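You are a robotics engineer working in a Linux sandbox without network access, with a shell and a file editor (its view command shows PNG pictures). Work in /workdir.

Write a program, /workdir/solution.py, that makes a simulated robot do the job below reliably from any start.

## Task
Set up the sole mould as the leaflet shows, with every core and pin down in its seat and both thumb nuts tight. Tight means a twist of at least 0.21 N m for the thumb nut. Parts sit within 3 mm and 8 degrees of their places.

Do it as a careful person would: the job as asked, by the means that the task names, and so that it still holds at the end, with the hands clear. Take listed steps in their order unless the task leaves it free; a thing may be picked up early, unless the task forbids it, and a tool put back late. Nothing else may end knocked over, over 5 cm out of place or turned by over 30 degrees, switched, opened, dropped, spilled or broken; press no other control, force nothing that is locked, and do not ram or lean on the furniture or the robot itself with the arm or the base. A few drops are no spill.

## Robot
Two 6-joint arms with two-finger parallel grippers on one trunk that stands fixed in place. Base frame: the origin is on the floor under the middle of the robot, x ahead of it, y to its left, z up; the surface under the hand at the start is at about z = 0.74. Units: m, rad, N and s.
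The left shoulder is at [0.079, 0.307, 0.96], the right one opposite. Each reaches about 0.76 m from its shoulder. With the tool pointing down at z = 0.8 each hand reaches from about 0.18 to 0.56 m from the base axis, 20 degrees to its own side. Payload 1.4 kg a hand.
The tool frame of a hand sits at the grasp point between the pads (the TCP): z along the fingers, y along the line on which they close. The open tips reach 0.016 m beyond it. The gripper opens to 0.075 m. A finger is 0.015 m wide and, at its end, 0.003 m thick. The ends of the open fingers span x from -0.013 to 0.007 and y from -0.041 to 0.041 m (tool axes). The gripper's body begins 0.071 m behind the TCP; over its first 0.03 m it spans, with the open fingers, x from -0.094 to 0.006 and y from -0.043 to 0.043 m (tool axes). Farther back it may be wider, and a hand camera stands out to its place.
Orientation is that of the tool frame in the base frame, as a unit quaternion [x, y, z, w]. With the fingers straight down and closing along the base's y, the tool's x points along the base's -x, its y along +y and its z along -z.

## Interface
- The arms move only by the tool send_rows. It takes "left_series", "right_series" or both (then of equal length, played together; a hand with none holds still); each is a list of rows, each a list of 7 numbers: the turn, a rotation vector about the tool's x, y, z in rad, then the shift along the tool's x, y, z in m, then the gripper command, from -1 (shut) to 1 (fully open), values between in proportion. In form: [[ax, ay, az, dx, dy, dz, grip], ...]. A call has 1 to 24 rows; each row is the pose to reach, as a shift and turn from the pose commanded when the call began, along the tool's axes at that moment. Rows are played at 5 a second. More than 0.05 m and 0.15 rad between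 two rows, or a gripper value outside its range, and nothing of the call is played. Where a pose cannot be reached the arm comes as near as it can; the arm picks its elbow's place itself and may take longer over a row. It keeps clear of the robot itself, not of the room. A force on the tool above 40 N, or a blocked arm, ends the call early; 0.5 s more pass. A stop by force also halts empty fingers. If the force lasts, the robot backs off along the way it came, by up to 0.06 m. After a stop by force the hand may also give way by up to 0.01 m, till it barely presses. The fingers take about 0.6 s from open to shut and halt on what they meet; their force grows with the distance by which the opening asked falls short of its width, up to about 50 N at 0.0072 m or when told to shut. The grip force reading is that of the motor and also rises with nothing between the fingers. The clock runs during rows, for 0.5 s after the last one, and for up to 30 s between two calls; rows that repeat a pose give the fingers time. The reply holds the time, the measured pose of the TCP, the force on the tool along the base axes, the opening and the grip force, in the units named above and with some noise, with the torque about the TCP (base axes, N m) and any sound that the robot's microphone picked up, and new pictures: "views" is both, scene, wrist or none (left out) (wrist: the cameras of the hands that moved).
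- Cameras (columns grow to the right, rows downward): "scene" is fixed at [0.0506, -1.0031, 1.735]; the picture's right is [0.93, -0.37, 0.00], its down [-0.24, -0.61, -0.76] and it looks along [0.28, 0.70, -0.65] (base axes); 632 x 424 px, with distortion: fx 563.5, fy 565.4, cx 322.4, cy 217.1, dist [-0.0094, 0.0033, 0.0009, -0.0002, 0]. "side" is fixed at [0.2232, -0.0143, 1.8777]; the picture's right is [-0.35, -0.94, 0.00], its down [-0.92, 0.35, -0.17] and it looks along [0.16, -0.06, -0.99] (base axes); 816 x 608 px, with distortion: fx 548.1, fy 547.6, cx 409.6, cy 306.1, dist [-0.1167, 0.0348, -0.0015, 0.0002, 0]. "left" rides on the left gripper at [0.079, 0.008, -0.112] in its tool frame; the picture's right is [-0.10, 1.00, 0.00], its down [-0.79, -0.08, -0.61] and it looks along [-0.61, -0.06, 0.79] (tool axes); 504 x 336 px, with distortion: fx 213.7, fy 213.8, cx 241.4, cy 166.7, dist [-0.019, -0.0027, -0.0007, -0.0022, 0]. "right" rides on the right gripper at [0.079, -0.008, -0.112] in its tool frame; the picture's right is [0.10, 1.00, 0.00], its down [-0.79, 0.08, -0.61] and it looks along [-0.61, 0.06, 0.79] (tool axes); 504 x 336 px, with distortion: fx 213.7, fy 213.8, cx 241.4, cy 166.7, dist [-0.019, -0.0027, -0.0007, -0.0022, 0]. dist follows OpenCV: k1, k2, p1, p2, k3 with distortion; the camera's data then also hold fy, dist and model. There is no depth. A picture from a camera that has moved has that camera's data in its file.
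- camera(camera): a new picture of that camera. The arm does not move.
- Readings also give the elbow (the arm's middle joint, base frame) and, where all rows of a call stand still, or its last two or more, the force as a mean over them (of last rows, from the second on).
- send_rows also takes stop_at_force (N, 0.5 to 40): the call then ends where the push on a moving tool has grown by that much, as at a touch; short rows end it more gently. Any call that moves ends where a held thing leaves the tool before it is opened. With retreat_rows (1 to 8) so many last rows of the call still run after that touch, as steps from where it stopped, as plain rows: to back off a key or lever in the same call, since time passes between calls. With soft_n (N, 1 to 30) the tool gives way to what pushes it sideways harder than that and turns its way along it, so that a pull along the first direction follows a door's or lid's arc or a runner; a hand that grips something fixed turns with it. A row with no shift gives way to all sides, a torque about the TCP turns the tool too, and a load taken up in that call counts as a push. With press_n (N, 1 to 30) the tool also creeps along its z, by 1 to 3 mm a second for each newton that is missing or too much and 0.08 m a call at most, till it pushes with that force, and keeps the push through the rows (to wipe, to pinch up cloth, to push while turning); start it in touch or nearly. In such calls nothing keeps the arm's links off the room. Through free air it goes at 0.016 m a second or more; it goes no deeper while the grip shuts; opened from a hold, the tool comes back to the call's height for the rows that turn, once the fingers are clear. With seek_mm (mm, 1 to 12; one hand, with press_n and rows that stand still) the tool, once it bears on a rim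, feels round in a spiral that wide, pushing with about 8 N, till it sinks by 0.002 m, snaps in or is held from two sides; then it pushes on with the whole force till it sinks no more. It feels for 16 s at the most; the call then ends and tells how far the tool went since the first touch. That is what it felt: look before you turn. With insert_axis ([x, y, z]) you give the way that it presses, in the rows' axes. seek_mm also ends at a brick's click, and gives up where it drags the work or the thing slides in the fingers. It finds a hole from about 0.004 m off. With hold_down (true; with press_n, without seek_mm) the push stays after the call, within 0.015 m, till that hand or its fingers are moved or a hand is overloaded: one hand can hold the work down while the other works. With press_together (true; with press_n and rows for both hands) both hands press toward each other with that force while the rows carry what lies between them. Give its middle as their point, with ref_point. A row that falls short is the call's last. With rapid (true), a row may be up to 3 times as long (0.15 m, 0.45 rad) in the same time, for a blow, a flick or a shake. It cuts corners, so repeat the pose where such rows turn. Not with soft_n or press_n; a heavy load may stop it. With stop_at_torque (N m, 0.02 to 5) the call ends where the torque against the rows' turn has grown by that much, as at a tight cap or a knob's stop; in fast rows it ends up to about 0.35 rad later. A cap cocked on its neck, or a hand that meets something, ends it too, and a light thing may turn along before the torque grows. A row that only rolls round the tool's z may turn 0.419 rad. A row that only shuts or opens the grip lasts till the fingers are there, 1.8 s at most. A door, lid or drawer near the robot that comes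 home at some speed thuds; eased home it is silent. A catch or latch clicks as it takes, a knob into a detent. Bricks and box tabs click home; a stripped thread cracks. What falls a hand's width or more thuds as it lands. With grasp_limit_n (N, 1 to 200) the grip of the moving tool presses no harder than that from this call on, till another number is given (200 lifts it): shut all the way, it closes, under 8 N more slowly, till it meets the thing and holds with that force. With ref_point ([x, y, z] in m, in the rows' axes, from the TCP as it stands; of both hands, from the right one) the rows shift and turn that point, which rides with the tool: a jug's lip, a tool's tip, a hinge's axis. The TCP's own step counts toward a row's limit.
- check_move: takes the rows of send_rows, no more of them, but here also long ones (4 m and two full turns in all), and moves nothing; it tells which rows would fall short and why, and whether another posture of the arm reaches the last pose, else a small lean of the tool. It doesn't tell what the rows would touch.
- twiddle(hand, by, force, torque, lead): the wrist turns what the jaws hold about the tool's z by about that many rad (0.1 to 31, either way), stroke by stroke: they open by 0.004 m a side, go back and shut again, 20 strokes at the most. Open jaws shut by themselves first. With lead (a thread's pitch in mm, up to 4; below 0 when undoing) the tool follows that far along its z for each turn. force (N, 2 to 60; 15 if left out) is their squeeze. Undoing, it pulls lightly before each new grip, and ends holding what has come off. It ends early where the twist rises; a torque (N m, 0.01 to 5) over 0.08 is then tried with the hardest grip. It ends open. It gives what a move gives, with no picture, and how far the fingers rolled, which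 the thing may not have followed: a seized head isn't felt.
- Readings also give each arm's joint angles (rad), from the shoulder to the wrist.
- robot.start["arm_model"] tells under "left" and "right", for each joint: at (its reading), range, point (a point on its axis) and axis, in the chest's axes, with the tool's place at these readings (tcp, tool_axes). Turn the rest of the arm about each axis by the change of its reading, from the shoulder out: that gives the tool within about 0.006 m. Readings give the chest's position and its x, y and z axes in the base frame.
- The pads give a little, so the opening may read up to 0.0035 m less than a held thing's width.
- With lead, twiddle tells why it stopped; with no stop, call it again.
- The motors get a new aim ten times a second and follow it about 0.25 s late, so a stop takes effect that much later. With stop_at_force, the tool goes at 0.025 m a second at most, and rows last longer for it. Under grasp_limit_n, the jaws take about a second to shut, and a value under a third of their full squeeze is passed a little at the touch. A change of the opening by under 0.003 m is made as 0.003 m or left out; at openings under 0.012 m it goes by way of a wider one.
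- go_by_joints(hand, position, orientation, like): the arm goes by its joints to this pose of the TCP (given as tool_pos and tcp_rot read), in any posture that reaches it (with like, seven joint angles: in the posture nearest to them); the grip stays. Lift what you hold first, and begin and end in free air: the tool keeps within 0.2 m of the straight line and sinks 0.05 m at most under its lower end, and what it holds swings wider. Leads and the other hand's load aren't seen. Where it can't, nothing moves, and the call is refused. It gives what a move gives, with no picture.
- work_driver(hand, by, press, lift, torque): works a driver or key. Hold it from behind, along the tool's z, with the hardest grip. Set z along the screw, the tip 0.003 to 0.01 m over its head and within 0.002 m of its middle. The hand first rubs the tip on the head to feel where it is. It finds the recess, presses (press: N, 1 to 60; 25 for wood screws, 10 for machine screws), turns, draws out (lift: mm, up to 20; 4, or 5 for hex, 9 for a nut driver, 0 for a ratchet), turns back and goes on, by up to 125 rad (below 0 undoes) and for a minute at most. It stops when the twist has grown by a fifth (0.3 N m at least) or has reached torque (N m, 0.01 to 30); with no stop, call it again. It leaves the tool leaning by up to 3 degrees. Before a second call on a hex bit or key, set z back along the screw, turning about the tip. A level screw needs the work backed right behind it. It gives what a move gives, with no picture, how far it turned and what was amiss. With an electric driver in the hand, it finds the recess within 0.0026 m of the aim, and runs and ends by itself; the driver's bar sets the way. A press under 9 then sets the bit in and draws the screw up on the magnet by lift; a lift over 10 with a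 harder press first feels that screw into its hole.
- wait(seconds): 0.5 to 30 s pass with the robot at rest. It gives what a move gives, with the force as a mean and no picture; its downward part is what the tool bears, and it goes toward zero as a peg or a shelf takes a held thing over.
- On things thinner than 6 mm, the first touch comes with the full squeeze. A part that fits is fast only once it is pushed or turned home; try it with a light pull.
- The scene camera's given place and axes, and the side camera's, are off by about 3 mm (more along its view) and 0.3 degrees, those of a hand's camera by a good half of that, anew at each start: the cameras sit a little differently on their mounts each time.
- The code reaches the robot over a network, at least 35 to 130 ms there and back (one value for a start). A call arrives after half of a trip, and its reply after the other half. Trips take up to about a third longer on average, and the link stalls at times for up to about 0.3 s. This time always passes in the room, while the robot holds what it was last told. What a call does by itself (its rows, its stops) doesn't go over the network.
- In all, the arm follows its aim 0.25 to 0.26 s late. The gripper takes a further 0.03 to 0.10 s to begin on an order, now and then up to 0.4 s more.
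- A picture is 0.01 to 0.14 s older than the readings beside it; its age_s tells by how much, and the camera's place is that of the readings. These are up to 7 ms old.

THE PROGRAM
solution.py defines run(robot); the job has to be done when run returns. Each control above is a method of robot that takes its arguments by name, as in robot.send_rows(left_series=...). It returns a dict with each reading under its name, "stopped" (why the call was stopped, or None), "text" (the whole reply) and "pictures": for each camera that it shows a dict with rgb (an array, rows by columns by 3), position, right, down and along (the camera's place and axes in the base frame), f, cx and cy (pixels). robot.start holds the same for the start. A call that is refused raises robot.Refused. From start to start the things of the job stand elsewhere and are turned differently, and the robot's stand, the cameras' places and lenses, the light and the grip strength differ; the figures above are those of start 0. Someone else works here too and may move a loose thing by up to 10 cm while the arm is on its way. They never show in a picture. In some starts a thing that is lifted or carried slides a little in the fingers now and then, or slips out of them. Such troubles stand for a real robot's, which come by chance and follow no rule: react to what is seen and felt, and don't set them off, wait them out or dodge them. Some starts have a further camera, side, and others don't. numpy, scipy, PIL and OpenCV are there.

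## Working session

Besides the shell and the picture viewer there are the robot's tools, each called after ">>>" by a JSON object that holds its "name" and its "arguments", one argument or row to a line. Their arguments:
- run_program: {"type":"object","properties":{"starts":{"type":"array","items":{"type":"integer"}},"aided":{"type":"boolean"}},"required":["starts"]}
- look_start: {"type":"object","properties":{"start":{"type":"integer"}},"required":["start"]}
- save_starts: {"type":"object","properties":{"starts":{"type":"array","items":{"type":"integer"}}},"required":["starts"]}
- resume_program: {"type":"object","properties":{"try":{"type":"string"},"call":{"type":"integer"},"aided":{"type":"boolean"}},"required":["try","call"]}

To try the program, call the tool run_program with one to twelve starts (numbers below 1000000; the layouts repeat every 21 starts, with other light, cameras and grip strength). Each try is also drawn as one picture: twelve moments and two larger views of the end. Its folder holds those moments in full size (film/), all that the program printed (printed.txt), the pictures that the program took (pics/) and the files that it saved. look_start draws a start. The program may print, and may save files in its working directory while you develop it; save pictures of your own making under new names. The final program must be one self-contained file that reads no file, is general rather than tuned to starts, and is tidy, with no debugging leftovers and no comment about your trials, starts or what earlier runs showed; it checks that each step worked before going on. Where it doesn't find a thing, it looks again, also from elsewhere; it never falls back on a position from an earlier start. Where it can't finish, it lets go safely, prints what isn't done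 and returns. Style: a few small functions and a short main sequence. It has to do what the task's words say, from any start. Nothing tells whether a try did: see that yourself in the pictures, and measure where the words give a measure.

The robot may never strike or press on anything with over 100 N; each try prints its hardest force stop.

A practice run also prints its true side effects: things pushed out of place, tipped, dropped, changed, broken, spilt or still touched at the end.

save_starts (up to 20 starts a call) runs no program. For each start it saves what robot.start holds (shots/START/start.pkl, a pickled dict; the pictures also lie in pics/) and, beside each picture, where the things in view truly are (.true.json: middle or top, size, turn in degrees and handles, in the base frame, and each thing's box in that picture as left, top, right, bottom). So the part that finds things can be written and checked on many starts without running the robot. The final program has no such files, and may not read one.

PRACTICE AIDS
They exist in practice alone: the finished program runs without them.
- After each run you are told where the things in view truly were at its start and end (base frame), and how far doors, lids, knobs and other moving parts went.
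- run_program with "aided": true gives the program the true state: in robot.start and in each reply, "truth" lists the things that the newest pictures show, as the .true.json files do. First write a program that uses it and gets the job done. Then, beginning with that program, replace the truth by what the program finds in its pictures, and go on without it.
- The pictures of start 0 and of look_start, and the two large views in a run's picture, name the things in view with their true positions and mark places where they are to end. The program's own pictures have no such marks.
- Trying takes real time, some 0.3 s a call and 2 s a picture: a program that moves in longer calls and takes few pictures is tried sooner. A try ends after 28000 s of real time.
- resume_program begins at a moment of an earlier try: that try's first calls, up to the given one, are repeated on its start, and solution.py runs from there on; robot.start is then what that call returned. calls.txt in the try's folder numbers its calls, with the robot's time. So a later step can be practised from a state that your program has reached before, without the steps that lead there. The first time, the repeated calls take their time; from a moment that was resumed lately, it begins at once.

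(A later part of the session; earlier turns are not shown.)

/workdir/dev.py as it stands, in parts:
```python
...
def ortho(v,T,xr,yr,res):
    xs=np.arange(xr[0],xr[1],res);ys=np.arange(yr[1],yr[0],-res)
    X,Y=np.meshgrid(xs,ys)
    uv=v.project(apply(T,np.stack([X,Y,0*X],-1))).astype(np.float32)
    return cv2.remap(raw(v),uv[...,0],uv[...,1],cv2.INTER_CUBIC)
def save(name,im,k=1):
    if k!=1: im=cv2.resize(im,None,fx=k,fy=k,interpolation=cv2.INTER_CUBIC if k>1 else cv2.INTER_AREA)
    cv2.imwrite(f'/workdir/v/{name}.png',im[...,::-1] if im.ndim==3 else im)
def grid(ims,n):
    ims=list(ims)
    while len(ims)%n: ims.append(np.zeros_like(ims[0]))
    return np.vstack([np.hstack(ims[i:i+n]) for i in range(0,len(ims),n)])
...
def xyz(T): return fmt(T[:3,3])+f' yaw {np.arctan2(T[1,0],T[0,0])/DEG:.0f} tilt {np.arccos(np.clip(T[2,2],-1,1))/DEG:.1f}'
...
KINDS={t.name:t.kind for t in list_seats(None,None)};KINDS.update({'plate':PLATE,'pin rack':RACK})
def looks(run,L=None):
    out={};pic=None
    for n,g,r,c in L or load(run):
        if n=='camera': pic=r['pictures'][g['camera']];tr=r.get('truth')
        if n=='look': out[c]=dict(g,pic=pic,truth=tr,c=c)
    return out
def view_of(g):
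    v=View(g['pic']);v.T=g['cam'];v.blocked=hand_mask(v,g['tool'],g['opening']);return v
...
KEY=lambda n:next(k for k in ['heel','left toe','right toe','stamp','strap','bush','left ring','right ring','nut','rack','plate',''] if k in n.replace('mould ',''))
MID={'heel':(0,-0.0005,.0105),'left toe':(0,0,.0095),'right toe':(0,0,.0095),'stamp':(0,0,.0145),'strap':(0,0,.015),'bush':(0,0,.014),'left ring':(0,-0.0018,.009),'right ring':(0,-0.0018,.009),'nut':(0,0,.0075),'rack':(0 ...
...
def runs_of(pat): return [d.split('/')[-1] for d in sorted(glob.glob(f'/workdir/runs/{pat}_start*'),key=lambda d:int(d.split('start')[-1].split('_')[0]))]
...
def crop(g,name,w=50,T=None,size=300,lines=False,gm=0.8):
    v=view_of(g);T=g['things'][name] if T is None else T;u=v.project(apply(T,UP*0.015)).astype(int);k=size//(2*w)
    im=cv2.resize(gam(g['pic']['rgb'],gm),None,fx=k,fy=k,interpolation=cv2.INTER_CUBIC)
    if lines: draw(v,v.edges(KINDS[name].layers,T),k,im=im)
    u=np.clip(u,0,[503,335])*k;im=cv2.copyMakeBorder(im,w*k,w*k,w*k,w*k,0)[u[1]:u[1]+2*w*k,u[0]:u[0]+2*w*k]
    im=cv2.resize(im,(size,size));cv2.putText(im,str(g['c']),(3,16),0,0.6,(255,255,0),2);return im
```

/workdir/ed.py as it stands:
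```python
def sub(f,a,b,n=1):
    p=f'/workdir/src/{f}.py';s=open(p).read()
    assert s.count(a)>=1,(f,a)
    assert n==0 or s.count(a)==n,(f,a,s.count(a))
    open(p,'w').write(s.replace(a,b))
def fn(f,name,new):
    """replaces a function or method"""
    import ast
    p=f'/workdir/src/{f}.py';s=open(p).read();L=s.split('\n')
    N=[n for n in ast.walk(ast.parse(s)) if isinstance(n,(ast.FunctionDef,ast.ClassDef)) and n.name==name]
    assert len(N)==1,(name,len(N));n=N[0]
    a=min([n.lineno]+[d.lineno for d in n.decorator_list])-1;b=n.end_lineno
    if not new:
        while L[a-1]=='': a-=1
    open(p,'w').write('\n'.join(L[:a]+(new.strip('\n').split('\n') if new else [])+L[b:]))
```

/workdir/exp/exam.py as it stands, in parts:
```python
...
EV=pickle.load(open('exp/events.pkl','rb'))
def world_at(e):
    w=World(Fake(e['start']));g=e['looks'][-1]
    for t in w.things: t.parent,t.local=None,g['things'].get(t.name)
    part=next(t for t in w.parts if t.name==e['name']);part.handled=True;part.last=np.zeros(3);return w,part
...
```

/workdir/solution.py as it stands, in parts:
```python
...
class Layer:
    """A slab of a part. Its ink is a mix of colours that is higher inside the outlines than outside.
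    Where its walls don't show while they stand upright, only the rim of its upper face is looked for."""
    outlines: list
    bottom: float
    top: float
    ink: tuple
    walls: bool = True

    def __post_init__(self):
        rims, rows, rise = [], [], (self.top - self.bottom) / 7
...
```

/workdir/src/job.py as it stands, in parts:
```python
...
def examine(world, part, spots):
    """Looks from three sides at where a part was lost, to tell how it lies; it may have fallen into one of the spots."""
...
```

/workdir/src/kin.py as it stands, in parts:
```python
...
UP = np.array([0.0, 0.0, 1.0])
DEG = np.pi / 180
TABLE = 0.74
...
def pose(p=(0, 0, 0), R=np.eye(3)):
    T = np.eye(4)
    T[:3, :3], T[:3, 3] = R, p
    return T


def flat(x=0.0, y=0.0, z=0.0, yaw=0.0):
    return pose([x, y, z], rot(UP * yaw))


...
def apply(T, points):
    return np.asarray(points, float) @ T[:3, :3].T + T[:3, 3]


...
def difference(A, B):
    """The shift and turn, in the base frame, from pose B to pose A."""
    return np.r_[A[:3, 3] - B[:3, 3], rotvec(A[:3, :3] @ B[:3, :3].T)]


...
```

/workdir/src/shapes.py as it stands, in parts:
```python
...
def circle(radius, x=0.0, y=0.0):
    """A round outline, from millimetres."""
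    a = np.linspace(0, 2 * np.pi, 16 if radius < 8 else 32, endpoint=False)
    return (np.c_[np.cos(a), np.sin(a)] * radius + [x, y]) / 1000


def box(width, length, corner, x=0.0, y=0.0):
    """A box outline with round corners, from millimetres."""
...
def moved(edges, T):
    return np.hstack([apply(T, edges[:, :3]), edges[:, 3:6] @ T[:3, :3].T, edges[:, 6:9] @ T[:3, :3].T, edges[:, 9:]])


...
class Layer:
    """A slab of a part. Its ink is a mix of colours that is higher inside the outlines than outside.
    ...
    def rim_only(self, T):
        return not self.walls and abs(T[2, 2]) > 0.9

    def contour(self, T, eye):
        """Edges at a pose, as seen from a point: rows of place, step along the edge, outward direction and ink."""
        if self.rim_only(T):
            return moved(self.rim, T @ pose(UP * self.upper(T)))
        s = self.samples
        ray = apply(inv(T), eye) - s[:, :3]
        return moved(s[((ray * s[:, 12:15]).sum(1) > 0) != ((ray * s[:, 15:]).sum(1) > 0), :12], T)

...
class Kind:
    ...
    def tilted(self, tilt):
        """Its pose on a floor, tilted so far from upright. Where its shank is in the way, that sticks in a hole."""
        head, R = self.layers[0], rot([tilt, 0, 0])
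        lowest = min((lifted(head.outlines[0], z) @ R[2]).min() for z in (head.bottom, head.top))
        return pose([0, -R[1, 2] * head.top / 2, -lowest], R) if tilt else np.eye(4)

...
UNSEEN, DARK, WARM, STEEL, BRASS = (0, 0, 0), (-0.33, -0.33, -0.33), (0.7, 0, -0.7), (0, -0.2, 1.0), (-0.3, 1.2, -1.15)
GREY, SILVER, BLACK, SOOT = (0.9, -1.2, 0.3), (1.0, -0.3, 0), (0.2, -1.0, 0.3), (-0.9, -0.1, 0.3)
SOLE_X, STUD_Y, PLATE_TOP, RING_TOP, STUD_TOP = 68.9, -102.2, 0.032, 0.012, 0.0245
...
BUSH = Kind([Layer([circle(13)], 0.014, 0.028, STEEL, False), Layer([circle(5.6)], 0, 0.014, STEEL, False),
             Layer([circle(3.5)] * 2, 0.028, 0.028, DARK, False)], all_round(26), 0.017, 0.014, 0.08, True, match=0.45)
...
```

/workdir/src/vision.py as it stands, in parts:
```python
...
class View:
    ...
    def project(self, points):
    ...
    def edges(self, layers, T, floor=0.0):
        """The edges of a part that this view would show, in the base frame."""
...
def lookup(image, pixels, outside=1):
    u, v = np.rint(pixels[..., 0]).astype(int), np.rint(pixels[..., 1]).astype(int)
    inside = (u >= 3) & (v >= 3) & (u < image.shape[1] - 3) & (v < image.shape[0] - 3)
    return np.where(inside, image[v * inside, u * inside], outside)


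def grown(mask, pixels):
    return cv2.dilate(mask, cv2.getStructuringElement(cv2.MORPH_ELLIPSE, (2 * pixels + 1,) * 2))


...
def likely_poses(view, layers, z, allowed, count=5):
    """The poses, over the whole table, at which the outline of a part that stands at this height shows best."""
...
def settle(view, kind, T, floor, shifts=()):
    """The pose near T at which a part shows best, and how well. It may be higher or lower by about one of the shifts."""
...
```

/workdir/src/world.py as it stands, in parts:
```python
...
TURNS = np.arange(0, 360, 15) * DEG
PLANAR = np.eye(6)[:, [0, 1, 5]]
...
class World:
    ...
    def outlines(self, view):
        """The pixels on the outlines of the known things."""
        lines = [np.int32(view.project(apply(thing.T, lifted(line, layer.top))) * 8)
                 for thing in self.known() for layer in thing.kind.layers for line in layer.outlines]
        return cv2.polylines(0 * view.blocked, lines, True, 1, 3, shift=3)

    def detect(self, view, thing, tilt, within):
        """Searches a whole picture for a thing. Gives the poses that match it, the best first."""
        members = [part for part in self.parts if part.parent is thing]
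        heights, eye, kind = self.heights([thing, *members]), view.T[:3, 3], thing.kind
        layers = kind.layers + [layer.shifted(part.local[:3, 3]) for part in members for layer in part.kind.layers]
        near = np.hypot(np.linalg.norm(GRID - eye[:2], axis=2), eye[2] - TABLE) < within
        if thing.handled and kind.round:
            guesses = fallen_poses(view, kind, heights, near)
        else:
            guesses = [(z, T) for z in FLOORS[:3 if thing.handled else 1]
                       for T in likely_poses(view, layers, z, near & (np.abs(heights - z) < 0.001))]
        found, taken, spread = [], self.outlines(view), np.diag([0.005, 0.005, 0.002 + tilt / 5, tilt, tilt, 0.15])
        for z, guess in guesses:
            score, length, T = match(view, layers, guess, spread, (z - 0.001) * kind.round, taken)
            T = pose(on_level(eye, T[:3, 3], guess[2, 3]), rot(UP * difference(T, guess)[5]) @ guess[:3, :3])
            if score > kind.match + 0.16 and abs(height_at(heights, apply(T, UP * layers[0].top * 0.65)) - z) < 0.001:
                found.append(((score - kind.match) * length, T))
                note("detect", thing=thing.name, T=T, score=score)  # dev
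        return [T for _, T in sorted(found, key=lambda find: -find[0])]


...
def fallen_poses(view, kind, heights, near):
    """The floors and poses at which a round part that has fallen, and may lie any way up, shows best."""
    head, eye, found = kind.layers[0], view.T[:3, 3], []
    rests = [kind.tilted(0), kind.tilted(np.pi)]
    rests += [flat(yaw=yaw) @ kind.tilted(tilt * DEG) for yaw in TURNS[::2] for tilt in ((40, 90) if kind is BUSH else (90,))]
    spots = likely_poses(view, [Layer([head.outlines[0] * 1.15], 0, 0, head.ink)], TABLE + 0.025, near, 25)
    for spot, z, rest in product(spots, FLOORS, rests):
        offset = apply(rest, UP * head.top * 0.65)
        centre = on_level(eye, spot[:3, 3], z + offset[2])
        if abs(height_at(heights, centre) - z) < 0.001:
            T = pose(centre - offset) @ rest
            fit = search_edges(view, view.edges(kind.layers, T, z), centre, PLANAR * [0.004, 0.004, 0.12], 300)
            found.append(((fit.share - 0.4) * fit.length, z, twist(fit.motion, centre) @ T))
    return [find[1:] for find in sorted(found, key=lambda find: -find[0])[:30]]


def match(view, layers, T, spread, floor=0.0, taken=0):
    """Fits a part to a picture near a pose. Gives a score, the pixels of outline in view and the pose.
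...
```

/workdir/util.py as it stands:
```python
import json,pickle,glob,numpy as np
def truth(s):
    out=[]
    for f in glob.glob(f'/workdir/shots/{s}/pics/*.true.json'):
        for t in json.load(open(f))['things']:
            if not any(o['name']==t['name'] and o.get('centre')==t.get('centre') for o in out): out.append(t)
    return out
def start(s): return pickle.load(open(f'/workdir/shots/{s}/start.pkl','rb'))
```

View /workdir/v/a.png

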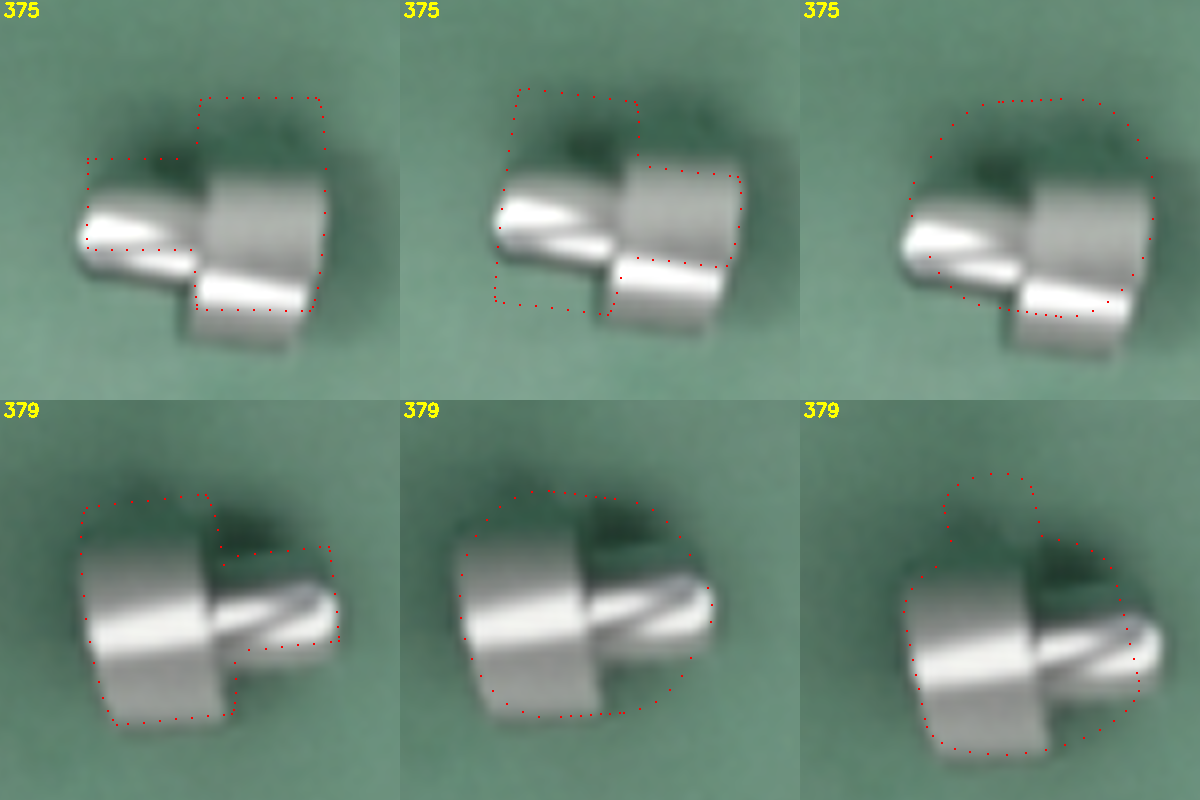

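```bash
cd /workdir; cp old/src6/vision.py src/vision.py; cp old/src6/shapes.py src/shapes.py; cat > /tmp/c.py <<'E'
__name__='x'
exec(open('exp/exam.py').read())
# score of the true pose and of the best wrong pose near it, per ink
def variant(ink):
    return [Layer([circle(13)],0.014,0.028,ink,False),Layer([circle(5.6)],0,0.014,ink,False),BUSH.layers[2]]
_c=Layer.contour;CUT=[-9]
def contour(s,T,eye):
    E=_c(s,T,eye)
    return E if s.walls or s.rim_only(T) else E[E[:,8]>CUT[0]]
Layer.contour=contour
inks={'steel':STEEL,'bg':(0,-1.5,1.5),'mag':(0.6,-1.8,1.2),'bg2':(0,-1.2,1.5),'m2':(0.3,-1.5,1.4)}
def job(i):
    e=EV[i];o=e['truth'][0];V=[view_of(g) for g in e['looks']];z=0.76 if o['centre'][2]>0.76 else TABLE;out=f"{i} t{o['tilt']}"
    if lookup(grown(V[0].blocked,5),V[0].project(o['centre'])): return out
    for name,ink in inks.items():
        Ls=variant(ink);out+=f' | {name}'
        for CUT[0] in (-9,-0.3):
            S=[]
            for yaw in TURNS:
                R=flat(yaw=yaw)@BUSH.tilted(o['tilt']*DEG);T=flat(*(o['centre']-apply(R,MID['bush']))[:2],z)@R
                F=[match(v,Ls,T,PLANAR*[0.003,0.003,0.05],z-0.001) for v in V]
                S.append(np.median([f[0]-np.sum((f[2]-T)[:3,3]**2)/0.012**2 for f in F]))
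            k=np.argmax(S);out+=f" {S[k]*100:.0f}/{np.roll(S,-k)[4:-3].max()*100:.0f}"
    return out
for i,e in enumerate(EV):
    if 'bush' in e['name'] and e['truth'] and 20<e['truth'][0]['tilt']<160: print(job(i),flush=True)
E
python3 /tmp/c.py
```

```text
2 t40 | steel 72/33 69/30 | bg 67/43 79/40 | mag 43/26 58/26 | bg2 71/35 72/35 | m2 58/38 70/34
3 t41 | steel 75/38 77/35 | bg 69/41 83/45 | mag 47/27 60/32 | bg2 70/33 83/34 | m2 63/32 77/29
7 t41 | steel 73/30 77/31 | bg 55/28 86/34 | mag 32/23 44/33 | bg2 61/31 81/34 | m2 63/29 82/26
8 t90 | steel 37/26 60/37 | bg 46/33 61/29 | mag 36/25 50/30 | bg2 48/37 69/38 | m2 47/36 68/33
9 t90 | steel 59/34 59/40 | bg 56/36 59/29 | mag 25/22 23/23 | bg2 54/38 59/38 | m2 54/40 57/39
15 t40 | steel 53/27 60/30 | bg 57/37 64/39 | mag 30/29 32/27 | bg2 55/32 63/32 | m2 43/31 51/31
16 t40 | steel 63/24 66/29 | bg 60/42 58/45 | mag 41/35 43/41 | bg2 55/39 54/37 | m2 60/35 60/40
17 t90 | steel 48/37 59/33 | bg 48/27 61/31 | mag 33/21 41/25 | bg2 46/34 64/31 | m2 45/30 63/30
18 t90 | steel 48/29 63/30 | bg 47/32 59/29 | mag 37/23 61/26 | bg2 42/28 64/27 | m2 42/31 65/29
30 t40 | steel 49/19 55/19 | bg 44/26 53/32 | mag 30/24 36/26 | bg2 43/19 53/19 | m2 38/21 50/19
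31 t40
32 t40 | steel 46/18 51/15 | bg 44/23 52/23 | mag 27/20 36/22 | bg2 46/13 52/13 | m2 43/16 52/22
38 t40 | steel 64/32 73/31 | bg 59/59 61/43 | mag 29/25 38/28 | bg2 61/42 74/40 | m2 51/36 66/37
39 t40 | steel 62/24 69/22 | bg 51/35 59/37 | mag 36/28 46/37 | bg2 66/30 70/41 | m2 41/34 46/29
44 t90 | steel 40/26 62/36 | bg 45/17 73/17 | mag 54/22 77/21 | bg2 40/26 54/34 | m2 44/20 70/35
45 t90
```

```bash
cd /workdir; python3 - <<'E'
from ed import *
sub('shapes','''    Where its walls don't show while they stand upright, only the rim of its upper face is looked for."""''','''    Some walls mirror the floor and don't show, except where they face up."""''')
sub('shapes','''        return moved(s[((ray * s[:, 12:15]).sum(1) > 0) != ((ray * s[:, 15:]).sum(1) > 0), :12], T)''','''        edges = moved(s[((ray * s[:, 12:15]).sum(1) > 0) != ((ray * s[:, 15:]).sum(1) > 0), :12], T)
        return edges if self.walls else edges[edges[:, 8] > -0.3]''')
sub('shapes','''GREY, SILVER, BLACK, SOOT = (0.9, -1.2, 0.3), (1.0, -0.3, 0), (0.2, -1.0, 0.3), (-0.9, -0.1, 0.3)''','''GREY, SILVER, BLACK, SOOT, COOL = (0.9, -1.2, 0.3), (1.0, -0.3, 0), (0.2, -1.0, 0.3), (-0.9, -0.1, 0.3), (0, -1.0, 1.0)''')
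sub('world','''    spots = likely_poses(view, [Layer([head.outlines[0] * 1.15], 0, 0, head.ink)], TABLE + 0.025, near, 25)''','''    blob = Layer([head.outlines[0] * 1.15], 0, 0, head.ink if head.walls else COOL)
    spots = likely_poses(view, [blob], TABLE + 0.025, near, 25)''')
sub('world','''            if score > kind.match + 0.16 and abs(''','''            if score > enough and abs(''')
sub('world','''        for z, guess in guesses:''','''        enough = kind.match + (0.07 if thing.handled else 0.16)
        for z, guess in guesses:''')
E
OMP_NUM_THREADS=1 timeout 570 python3 exp/exam.py ' '
```

```text
0 016_start2 50 stamp ok  d1 t90/90 0.32 false -0.08 7s
1 016_start2 389 strap ok  d0 t90/90 0.33 false -0.58 6s
2 016_start2 745 bush ok  d2 t40/40 0.21 false -0.45 10s
3 016_start2 764 bush ok  d1 t40/41 0.36 false -0.45 10s
4 016_start2 821 nut ok  d2 t0/0 0.07 false 0.09 10s
5 016_start6 50 stamp ok  d1 t90/88 0.17 false -0.50 8s
6 016_start6 70 strap ok  d1 t0/0 0.40 false -0.58 5s
7 016_start6 114 bush ok  d1 t40/41 0.38 false -0.06 12s
8 016_start6 147 bush ok  d1 t90/90 0.17 false -0.12 14s
9 016_start6 155 bush ok  d3 t90/90 0.14 false -0.39 14s
10 016_start6 273 nut ok  d1 t180/180 0.40 false -0.58 8s
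11 016_start6 284 nut ok  d1 t180/180 0.40 false -0.64 8s
12 016_start8 51 stamp ok  d1 t90/91 0.21 false -0.41 8s
13 016_start8 191 stamp ok  d4 t0/0 0.28 false -0.50 8s
14 016_start8 237 strap ok  d1 t90/90 0.26 false -0.58 6s
15 016_start8 257 bush ok  d2 t40/40 0.10 false -0.10 8s
16 016_start8 265 bush ok  d1 t40/40 0.21 false -0.45 9s
17 016_start8 284 bush ok  d2 t90/90 0.16 false -0.10 9s
18 016_start8 295 bush ok  d1 t90/90 0.16 false -0.08 9s
19 016_start8 374 nut NONE false -0.58 7s
20 016_start8 396 nut BAD d3 t90/42 -0.03 false -0.38 7s
21 016_start8 406 nut BAD d6 t90/42 -0.08 false -0.58 7s
22 016_start8 432 nut BAD d3 t90/42 0.01 false -0.42 7s
23 016_start12 50 stamp ok  d1 t90/91 0.23 false -0.50 7s
24 016_start12 385 strap ok  d0 t0/0 0.41 false -0.58 6s
25 016_start12 431 bush ok  d0 t0/0 0.51 false -0.45 11s
26 016_start12 450 bush ok  d1 t0/0 0.51 false 0.31 11s
27 016_start12 495 nut ok  d1 t0/0 0.27 false -0.00 10s
28 016_start17 50 stamp ok  d2 t90/90 0.24 false -0.50 8s
29 016_start17 377 strap ok  d1 t90/90 0.19 false -0.58 6s
30 016_start17 733 bush ok  d2 t40/40 0.11 false -0.45 9s
31 016_start17 750 bush NONE false -0.45 15s
32 016_start17 787 bush ok  d2 t40/40 0.05 false -0.45 9s
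33 016_start17 839 nut ok  d1 t180/180 0.41 false -0.58 9s
34 016_start17 863 nut ok  d1 t0/0 -0.06 false -0.58 10s
35 016_start17 872 nut ok  d1 t0/0 0.41 false -0.58 9s
36 016_start19 51 stamp ok  d1 t180/180 0.25 false -0.50 8s
37 016_start19 71 strap ok  d1 t0/0 0.30 false -0.16 7s
38 016_start19 117 bush ok  d1 t40/40 0.28 false -0.45 7s
39 016_start19 142 bush ok  d1 t40/40 0.23 false -0.45 7s
40 016_start19 187 nut ok  d1 t90/90 0.31 false -0.58 10s
41 016_start19 201 nut ok  d1 t0/0 0.39 false -0.07 8s
42 017_start20 340 bush ok  d0 t180/180 0.39 false 0.08 11s
43 017_start20 353 bush ok  d0 t180/180 0.47 false -0.45 15s
44 017_start20 379 bush ok  d2 t90/90 -0.00 false -0.38 12s
45 017_start20 415 bush BAD d640 t90/90 0.00 false 0.00 17s
46 017_start24 496 nut ok  d1 t0/0 0.40 false -0.58 11s
47 017_start26 88 heel ok  d1 t0/0 0.28 false -0.58 1s
48 017_start26 108 heel BAD d1 t0/180 0.34 false -0.58 1s
49 017_start26 225 stamp ok  d1 t90/90 0.34 false -0.50 8s
50 017_start26 248 stamp ok  d1 t90/90 0.28 false -0.26 7s
```

```bash
cd /workdir; cat > /tmp/c.py <<'E'
__name__='x'
exec(open('exp/exam.py').read())
ims=[]
for i in (0,4,7,18,26,27,42,45):
    e=EV[i];w,part=world_at(e);V=[view_of(g) for g in e['looks']];look_at=lambda *a:V.pop(0);O=[]
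    def note(n,**k):
        if n=='option': O.append(k)
    examine(w,part,[])
    F=[o for o in O if min([np.linalg.norm(t['centre']-apply(o['T'],MID[KEY(part.name)])) for t in e['truth']],default=9)>0.02]
    o=max(F,key=lambda o:np.median(o['scores']));print(i,part.name,xyz(o['T']),o['scores'],o['lengths']*1000,e['truth'][0]['centre'])
    ims+=[crop(g,part.name,32,o['T'],256,True) for g in e['looks']]
save('a',grid(ims,6))
E
python3 /tmp/c.py
```

```text
0 left size stamp [493.0 -203.0 748.2] yaw 99 tilt 90.0 [-0.5     0.0725 -0.0801] [ 0.     72.0365 19.5442] [ 0.3108 -0.3486  0.749 ]
4 right thumb nut [820.9 122.0 754.4] yaw 126 tilt 90.0 [ 0.088  -0.2998  0.1012] [76.4018 56.6871 85.4924] [0.7321 0.3044 0.747 ]
7 sprue bush [868.2 -440.3 753.0] yaw 176 tilt 90.0 [ 0.1198 -0.0576 -0.4475] [78.12   33.7591  5.2949] [ 0.6212 -0.4252  0.768 ]
18 sprue bush [866.8 -436.3 753.0] yaw 173 tilt 90.0 [-0.0664 -0.0784 -0.5502] [74.5552 32.0654  8.9709] [ 0.6208 -0.4125  0.773 ]
26 sprue bush [597.9 -459.1 753.0] yaw 144 tilt 90.0 [ 0.3144 -0.4592  0.4405] [13.7722 32.5979 23.4794] [ 0.5848 -0.4604  0.774 ]
27 right thumb nut [792.6 102.4 754.4] yaw 129 tilt 90.0 [-0.0039 -0.4238  0.0184] [79.5187 52.4197 78.9778] [0.6897 0.2561 0.747 ]
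42 sprue bush [777.3 -173.3 753.0] yaw -162 tilt 90.0 [ 0.0794 -0.45    0.0786] [73.9273  0.     65.6788] [ 0.6285 -0.4233  0.754 ]
45 sprue bush [452.4 646.2 753.0] yaw 6 tilt 90.0 [ 0.0714 -0.3253  0.001 ] [26.9566 46.2585 83.3212] [0.3548 0.0002 0.753 ]
```

View /workdir/v/a.png

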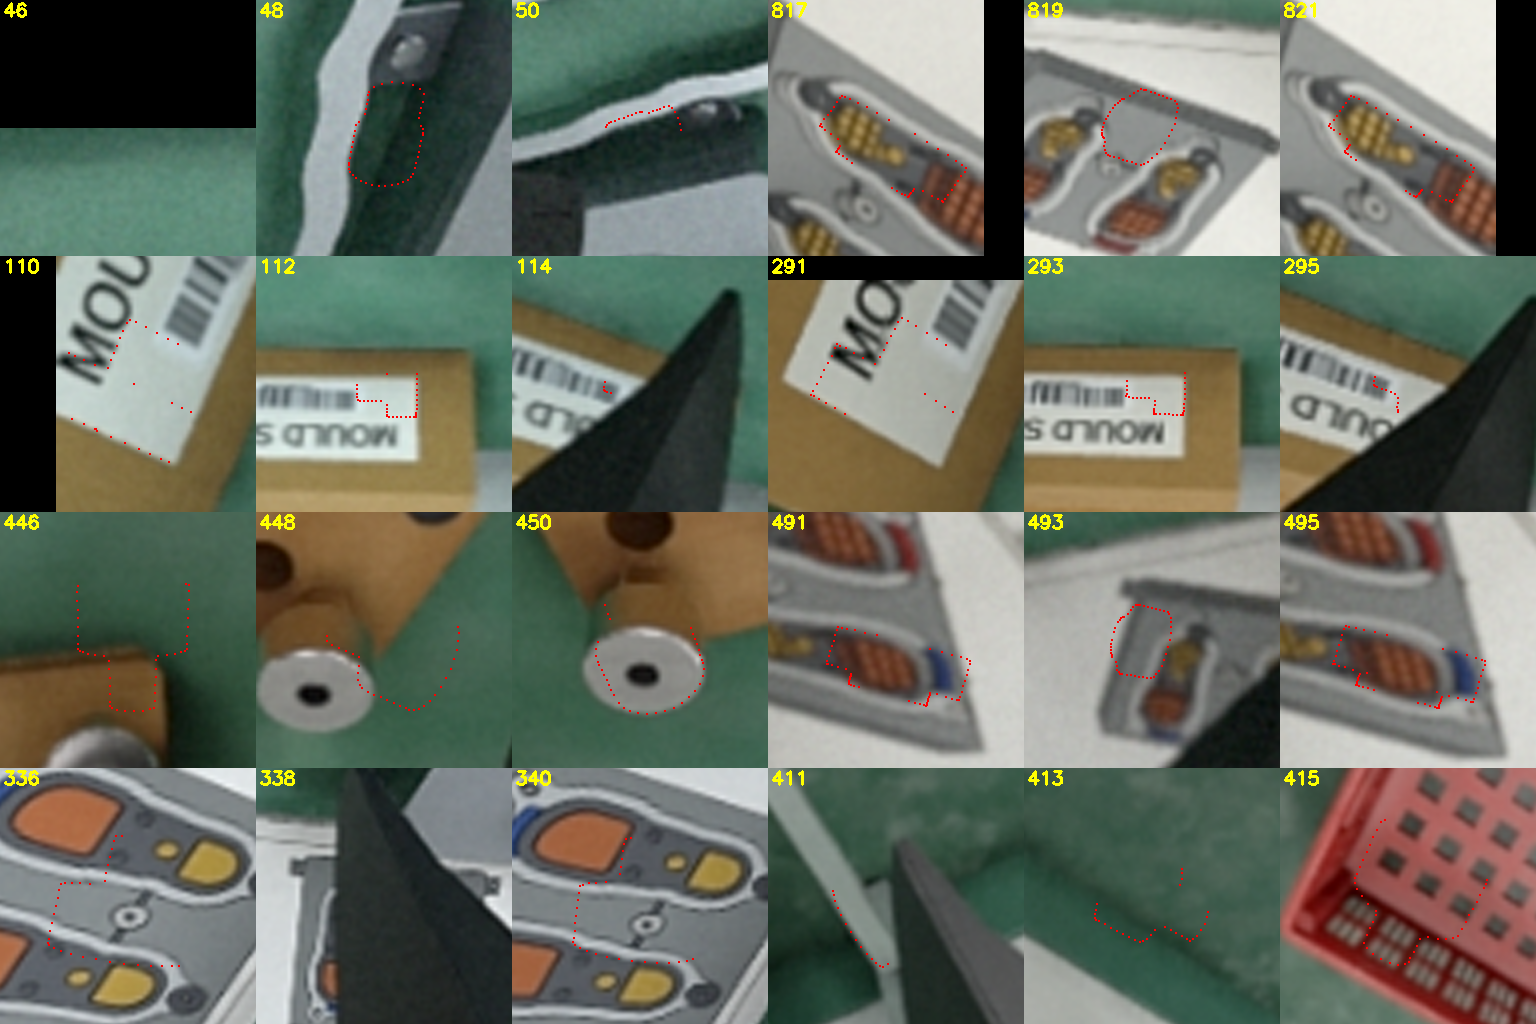

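```bash
cd /workdir; cat > /tmp/c.py <<'E'
exec(open('dev.py').read())
acc={}
for run in runs_of('017')[:6]:
    for c,g in looks(run).items():
        v=view_of(g)
        for n in g['seen']:
            if 'core' in n:
                T=g['things'][n]@pose(UP*KINDS[n].layers[0].top);d=v.T[:3,3]-T[:3,3]
                if d[2]/np.linalg.norm(d)>0.8 and np.linalg.norm(d)<0.25 and not lookup(v.blocked,v.project(apply(g['things'][n],KINDS[n].rim))).any():
                    im=ortho(v,T,(-0.03,0.03),(-0.03,0.03),0.00015).astype(float);acc.setdefault(n,[]).append(im/im[150:250,150:250].mean())
ims=[]
for n,A in sorted(acc.items()):
    m=np.mean(A,0);ims.append(np.clip(m*110,0,255).astype(np.uint8)[:400,:400]);gr=m.mean(2)
    for ax,nm in((0,'x'),(1,'y')):
        p=gr[120:280].mean(0) if ax==0 else gr[:,120:280].mean(1)[::-1]
        k=[i for i in range(12,len(p)-12) if p[i]==p[i-12:i+13].min() and p[i]<0.8*min(p[i-12],p[i+12])]
        print(n,len(A),nm,[round(-30+0.15*i,1) for i in k])
save('a',grid(ims,4),0.8)
E
python3 /tmp/c.py
```

```text
left heel core 6 x [-6.8, 6.9]
left heel core 6 y [-4.9, 8.5]
right heel core 17 x [-6.9, 6.8]
right heel core 17 y [-4.9, 8.5]
right toe core 12 x [-19.8, -6.3, 7.2, 20.7]
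right toe core 12 y [-21.6, -7.9, 5.5, 19.0]
```

View /workdir/v/a.png

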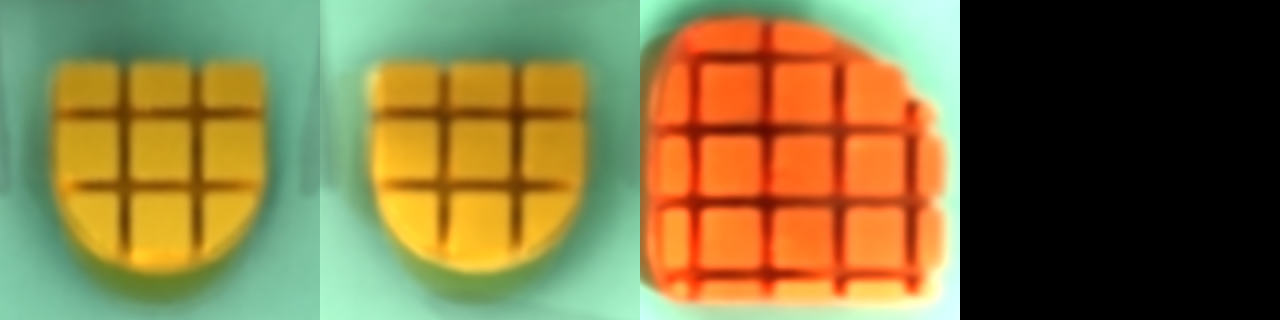

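```bash
cd /workdir; cat > /tmp/c.py <<'E'
exec(open('dev.py').read())
def with_block(n,ink):
    k=KINDS[n];t=k.layers[0].top
    return replace(k,layers=k.layers+[Layer([box(11,11,1,0,1.8) if 'heel' in n else box(11,11,1,0.4*(1 if 'right' in n else -1),-1.2)],t,t,ink,False)])
R={}
for run in runs_of('017')[:12:2]:
    for c,g in looks(run).items():
        n=g['held']
        if n and 'core' in n and run!='017_start26':
            v=view_of(g);T=g['things'][n];out=[]
            T0,s0=settle(v,KINDS[n],T,0.772*(T[2,3]>0.76));T1,s1=settle(v,with_block(n,SILVER),T,0.772*(T[2,3]>0.76))
            d=v.T[:3,3]-apply(T,UP*0.02);el=np.arcsin(d[2]/np.linalg.norm(d))/DEG
            R.setdefault((KEY(n),int(el//15)*15),[]).append(np.r_[s0,s1,difference(T1,T0)*1000])
for k,A in sorted(R.items()): A=np.array(A);print(k,len(A),A.mean(0).round(2),A[:,:2].min(0).round(2))
E
python3 /tmp/c.py
```

```text
('heel', 0) 5 [ 0.86  0.78 -0.    0.07  0.11 -0.3   1.86 -0.05] [0.82 0.76]
('heel', 30) 41 [ 0.95  0.94 -0.11 -0.02  0.16 -0.67  2.32 -0.01] [0.76 0.81]
('heel', 45) 18 [ 0.87  0.83  0.01  0.01  0.07 -5.49 -0.58 -0.52] [0.78 0.73]
('left toe', 0) 29 [ 0.86  0.8  -0.07  0.08  0.21  0.1  -1.37 -0.23] [0.72 0.43]
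('left toe', 15) 7 [ 0.84  0.84 -0.11  0.12  0.16 -0.75 -1.55 -0.38] [0.69 0.75]
('right toe', 15) 35 [ 0.83  0.83 -0.15 -0.06  0.21 -1.09  0.12  0.62] [0.7  0.73]
('right toe', 45) 10 [ 0.74  0.75  0.23  0.   -0.02  1.94  1.69  0.68] [0.67 0.69]
```

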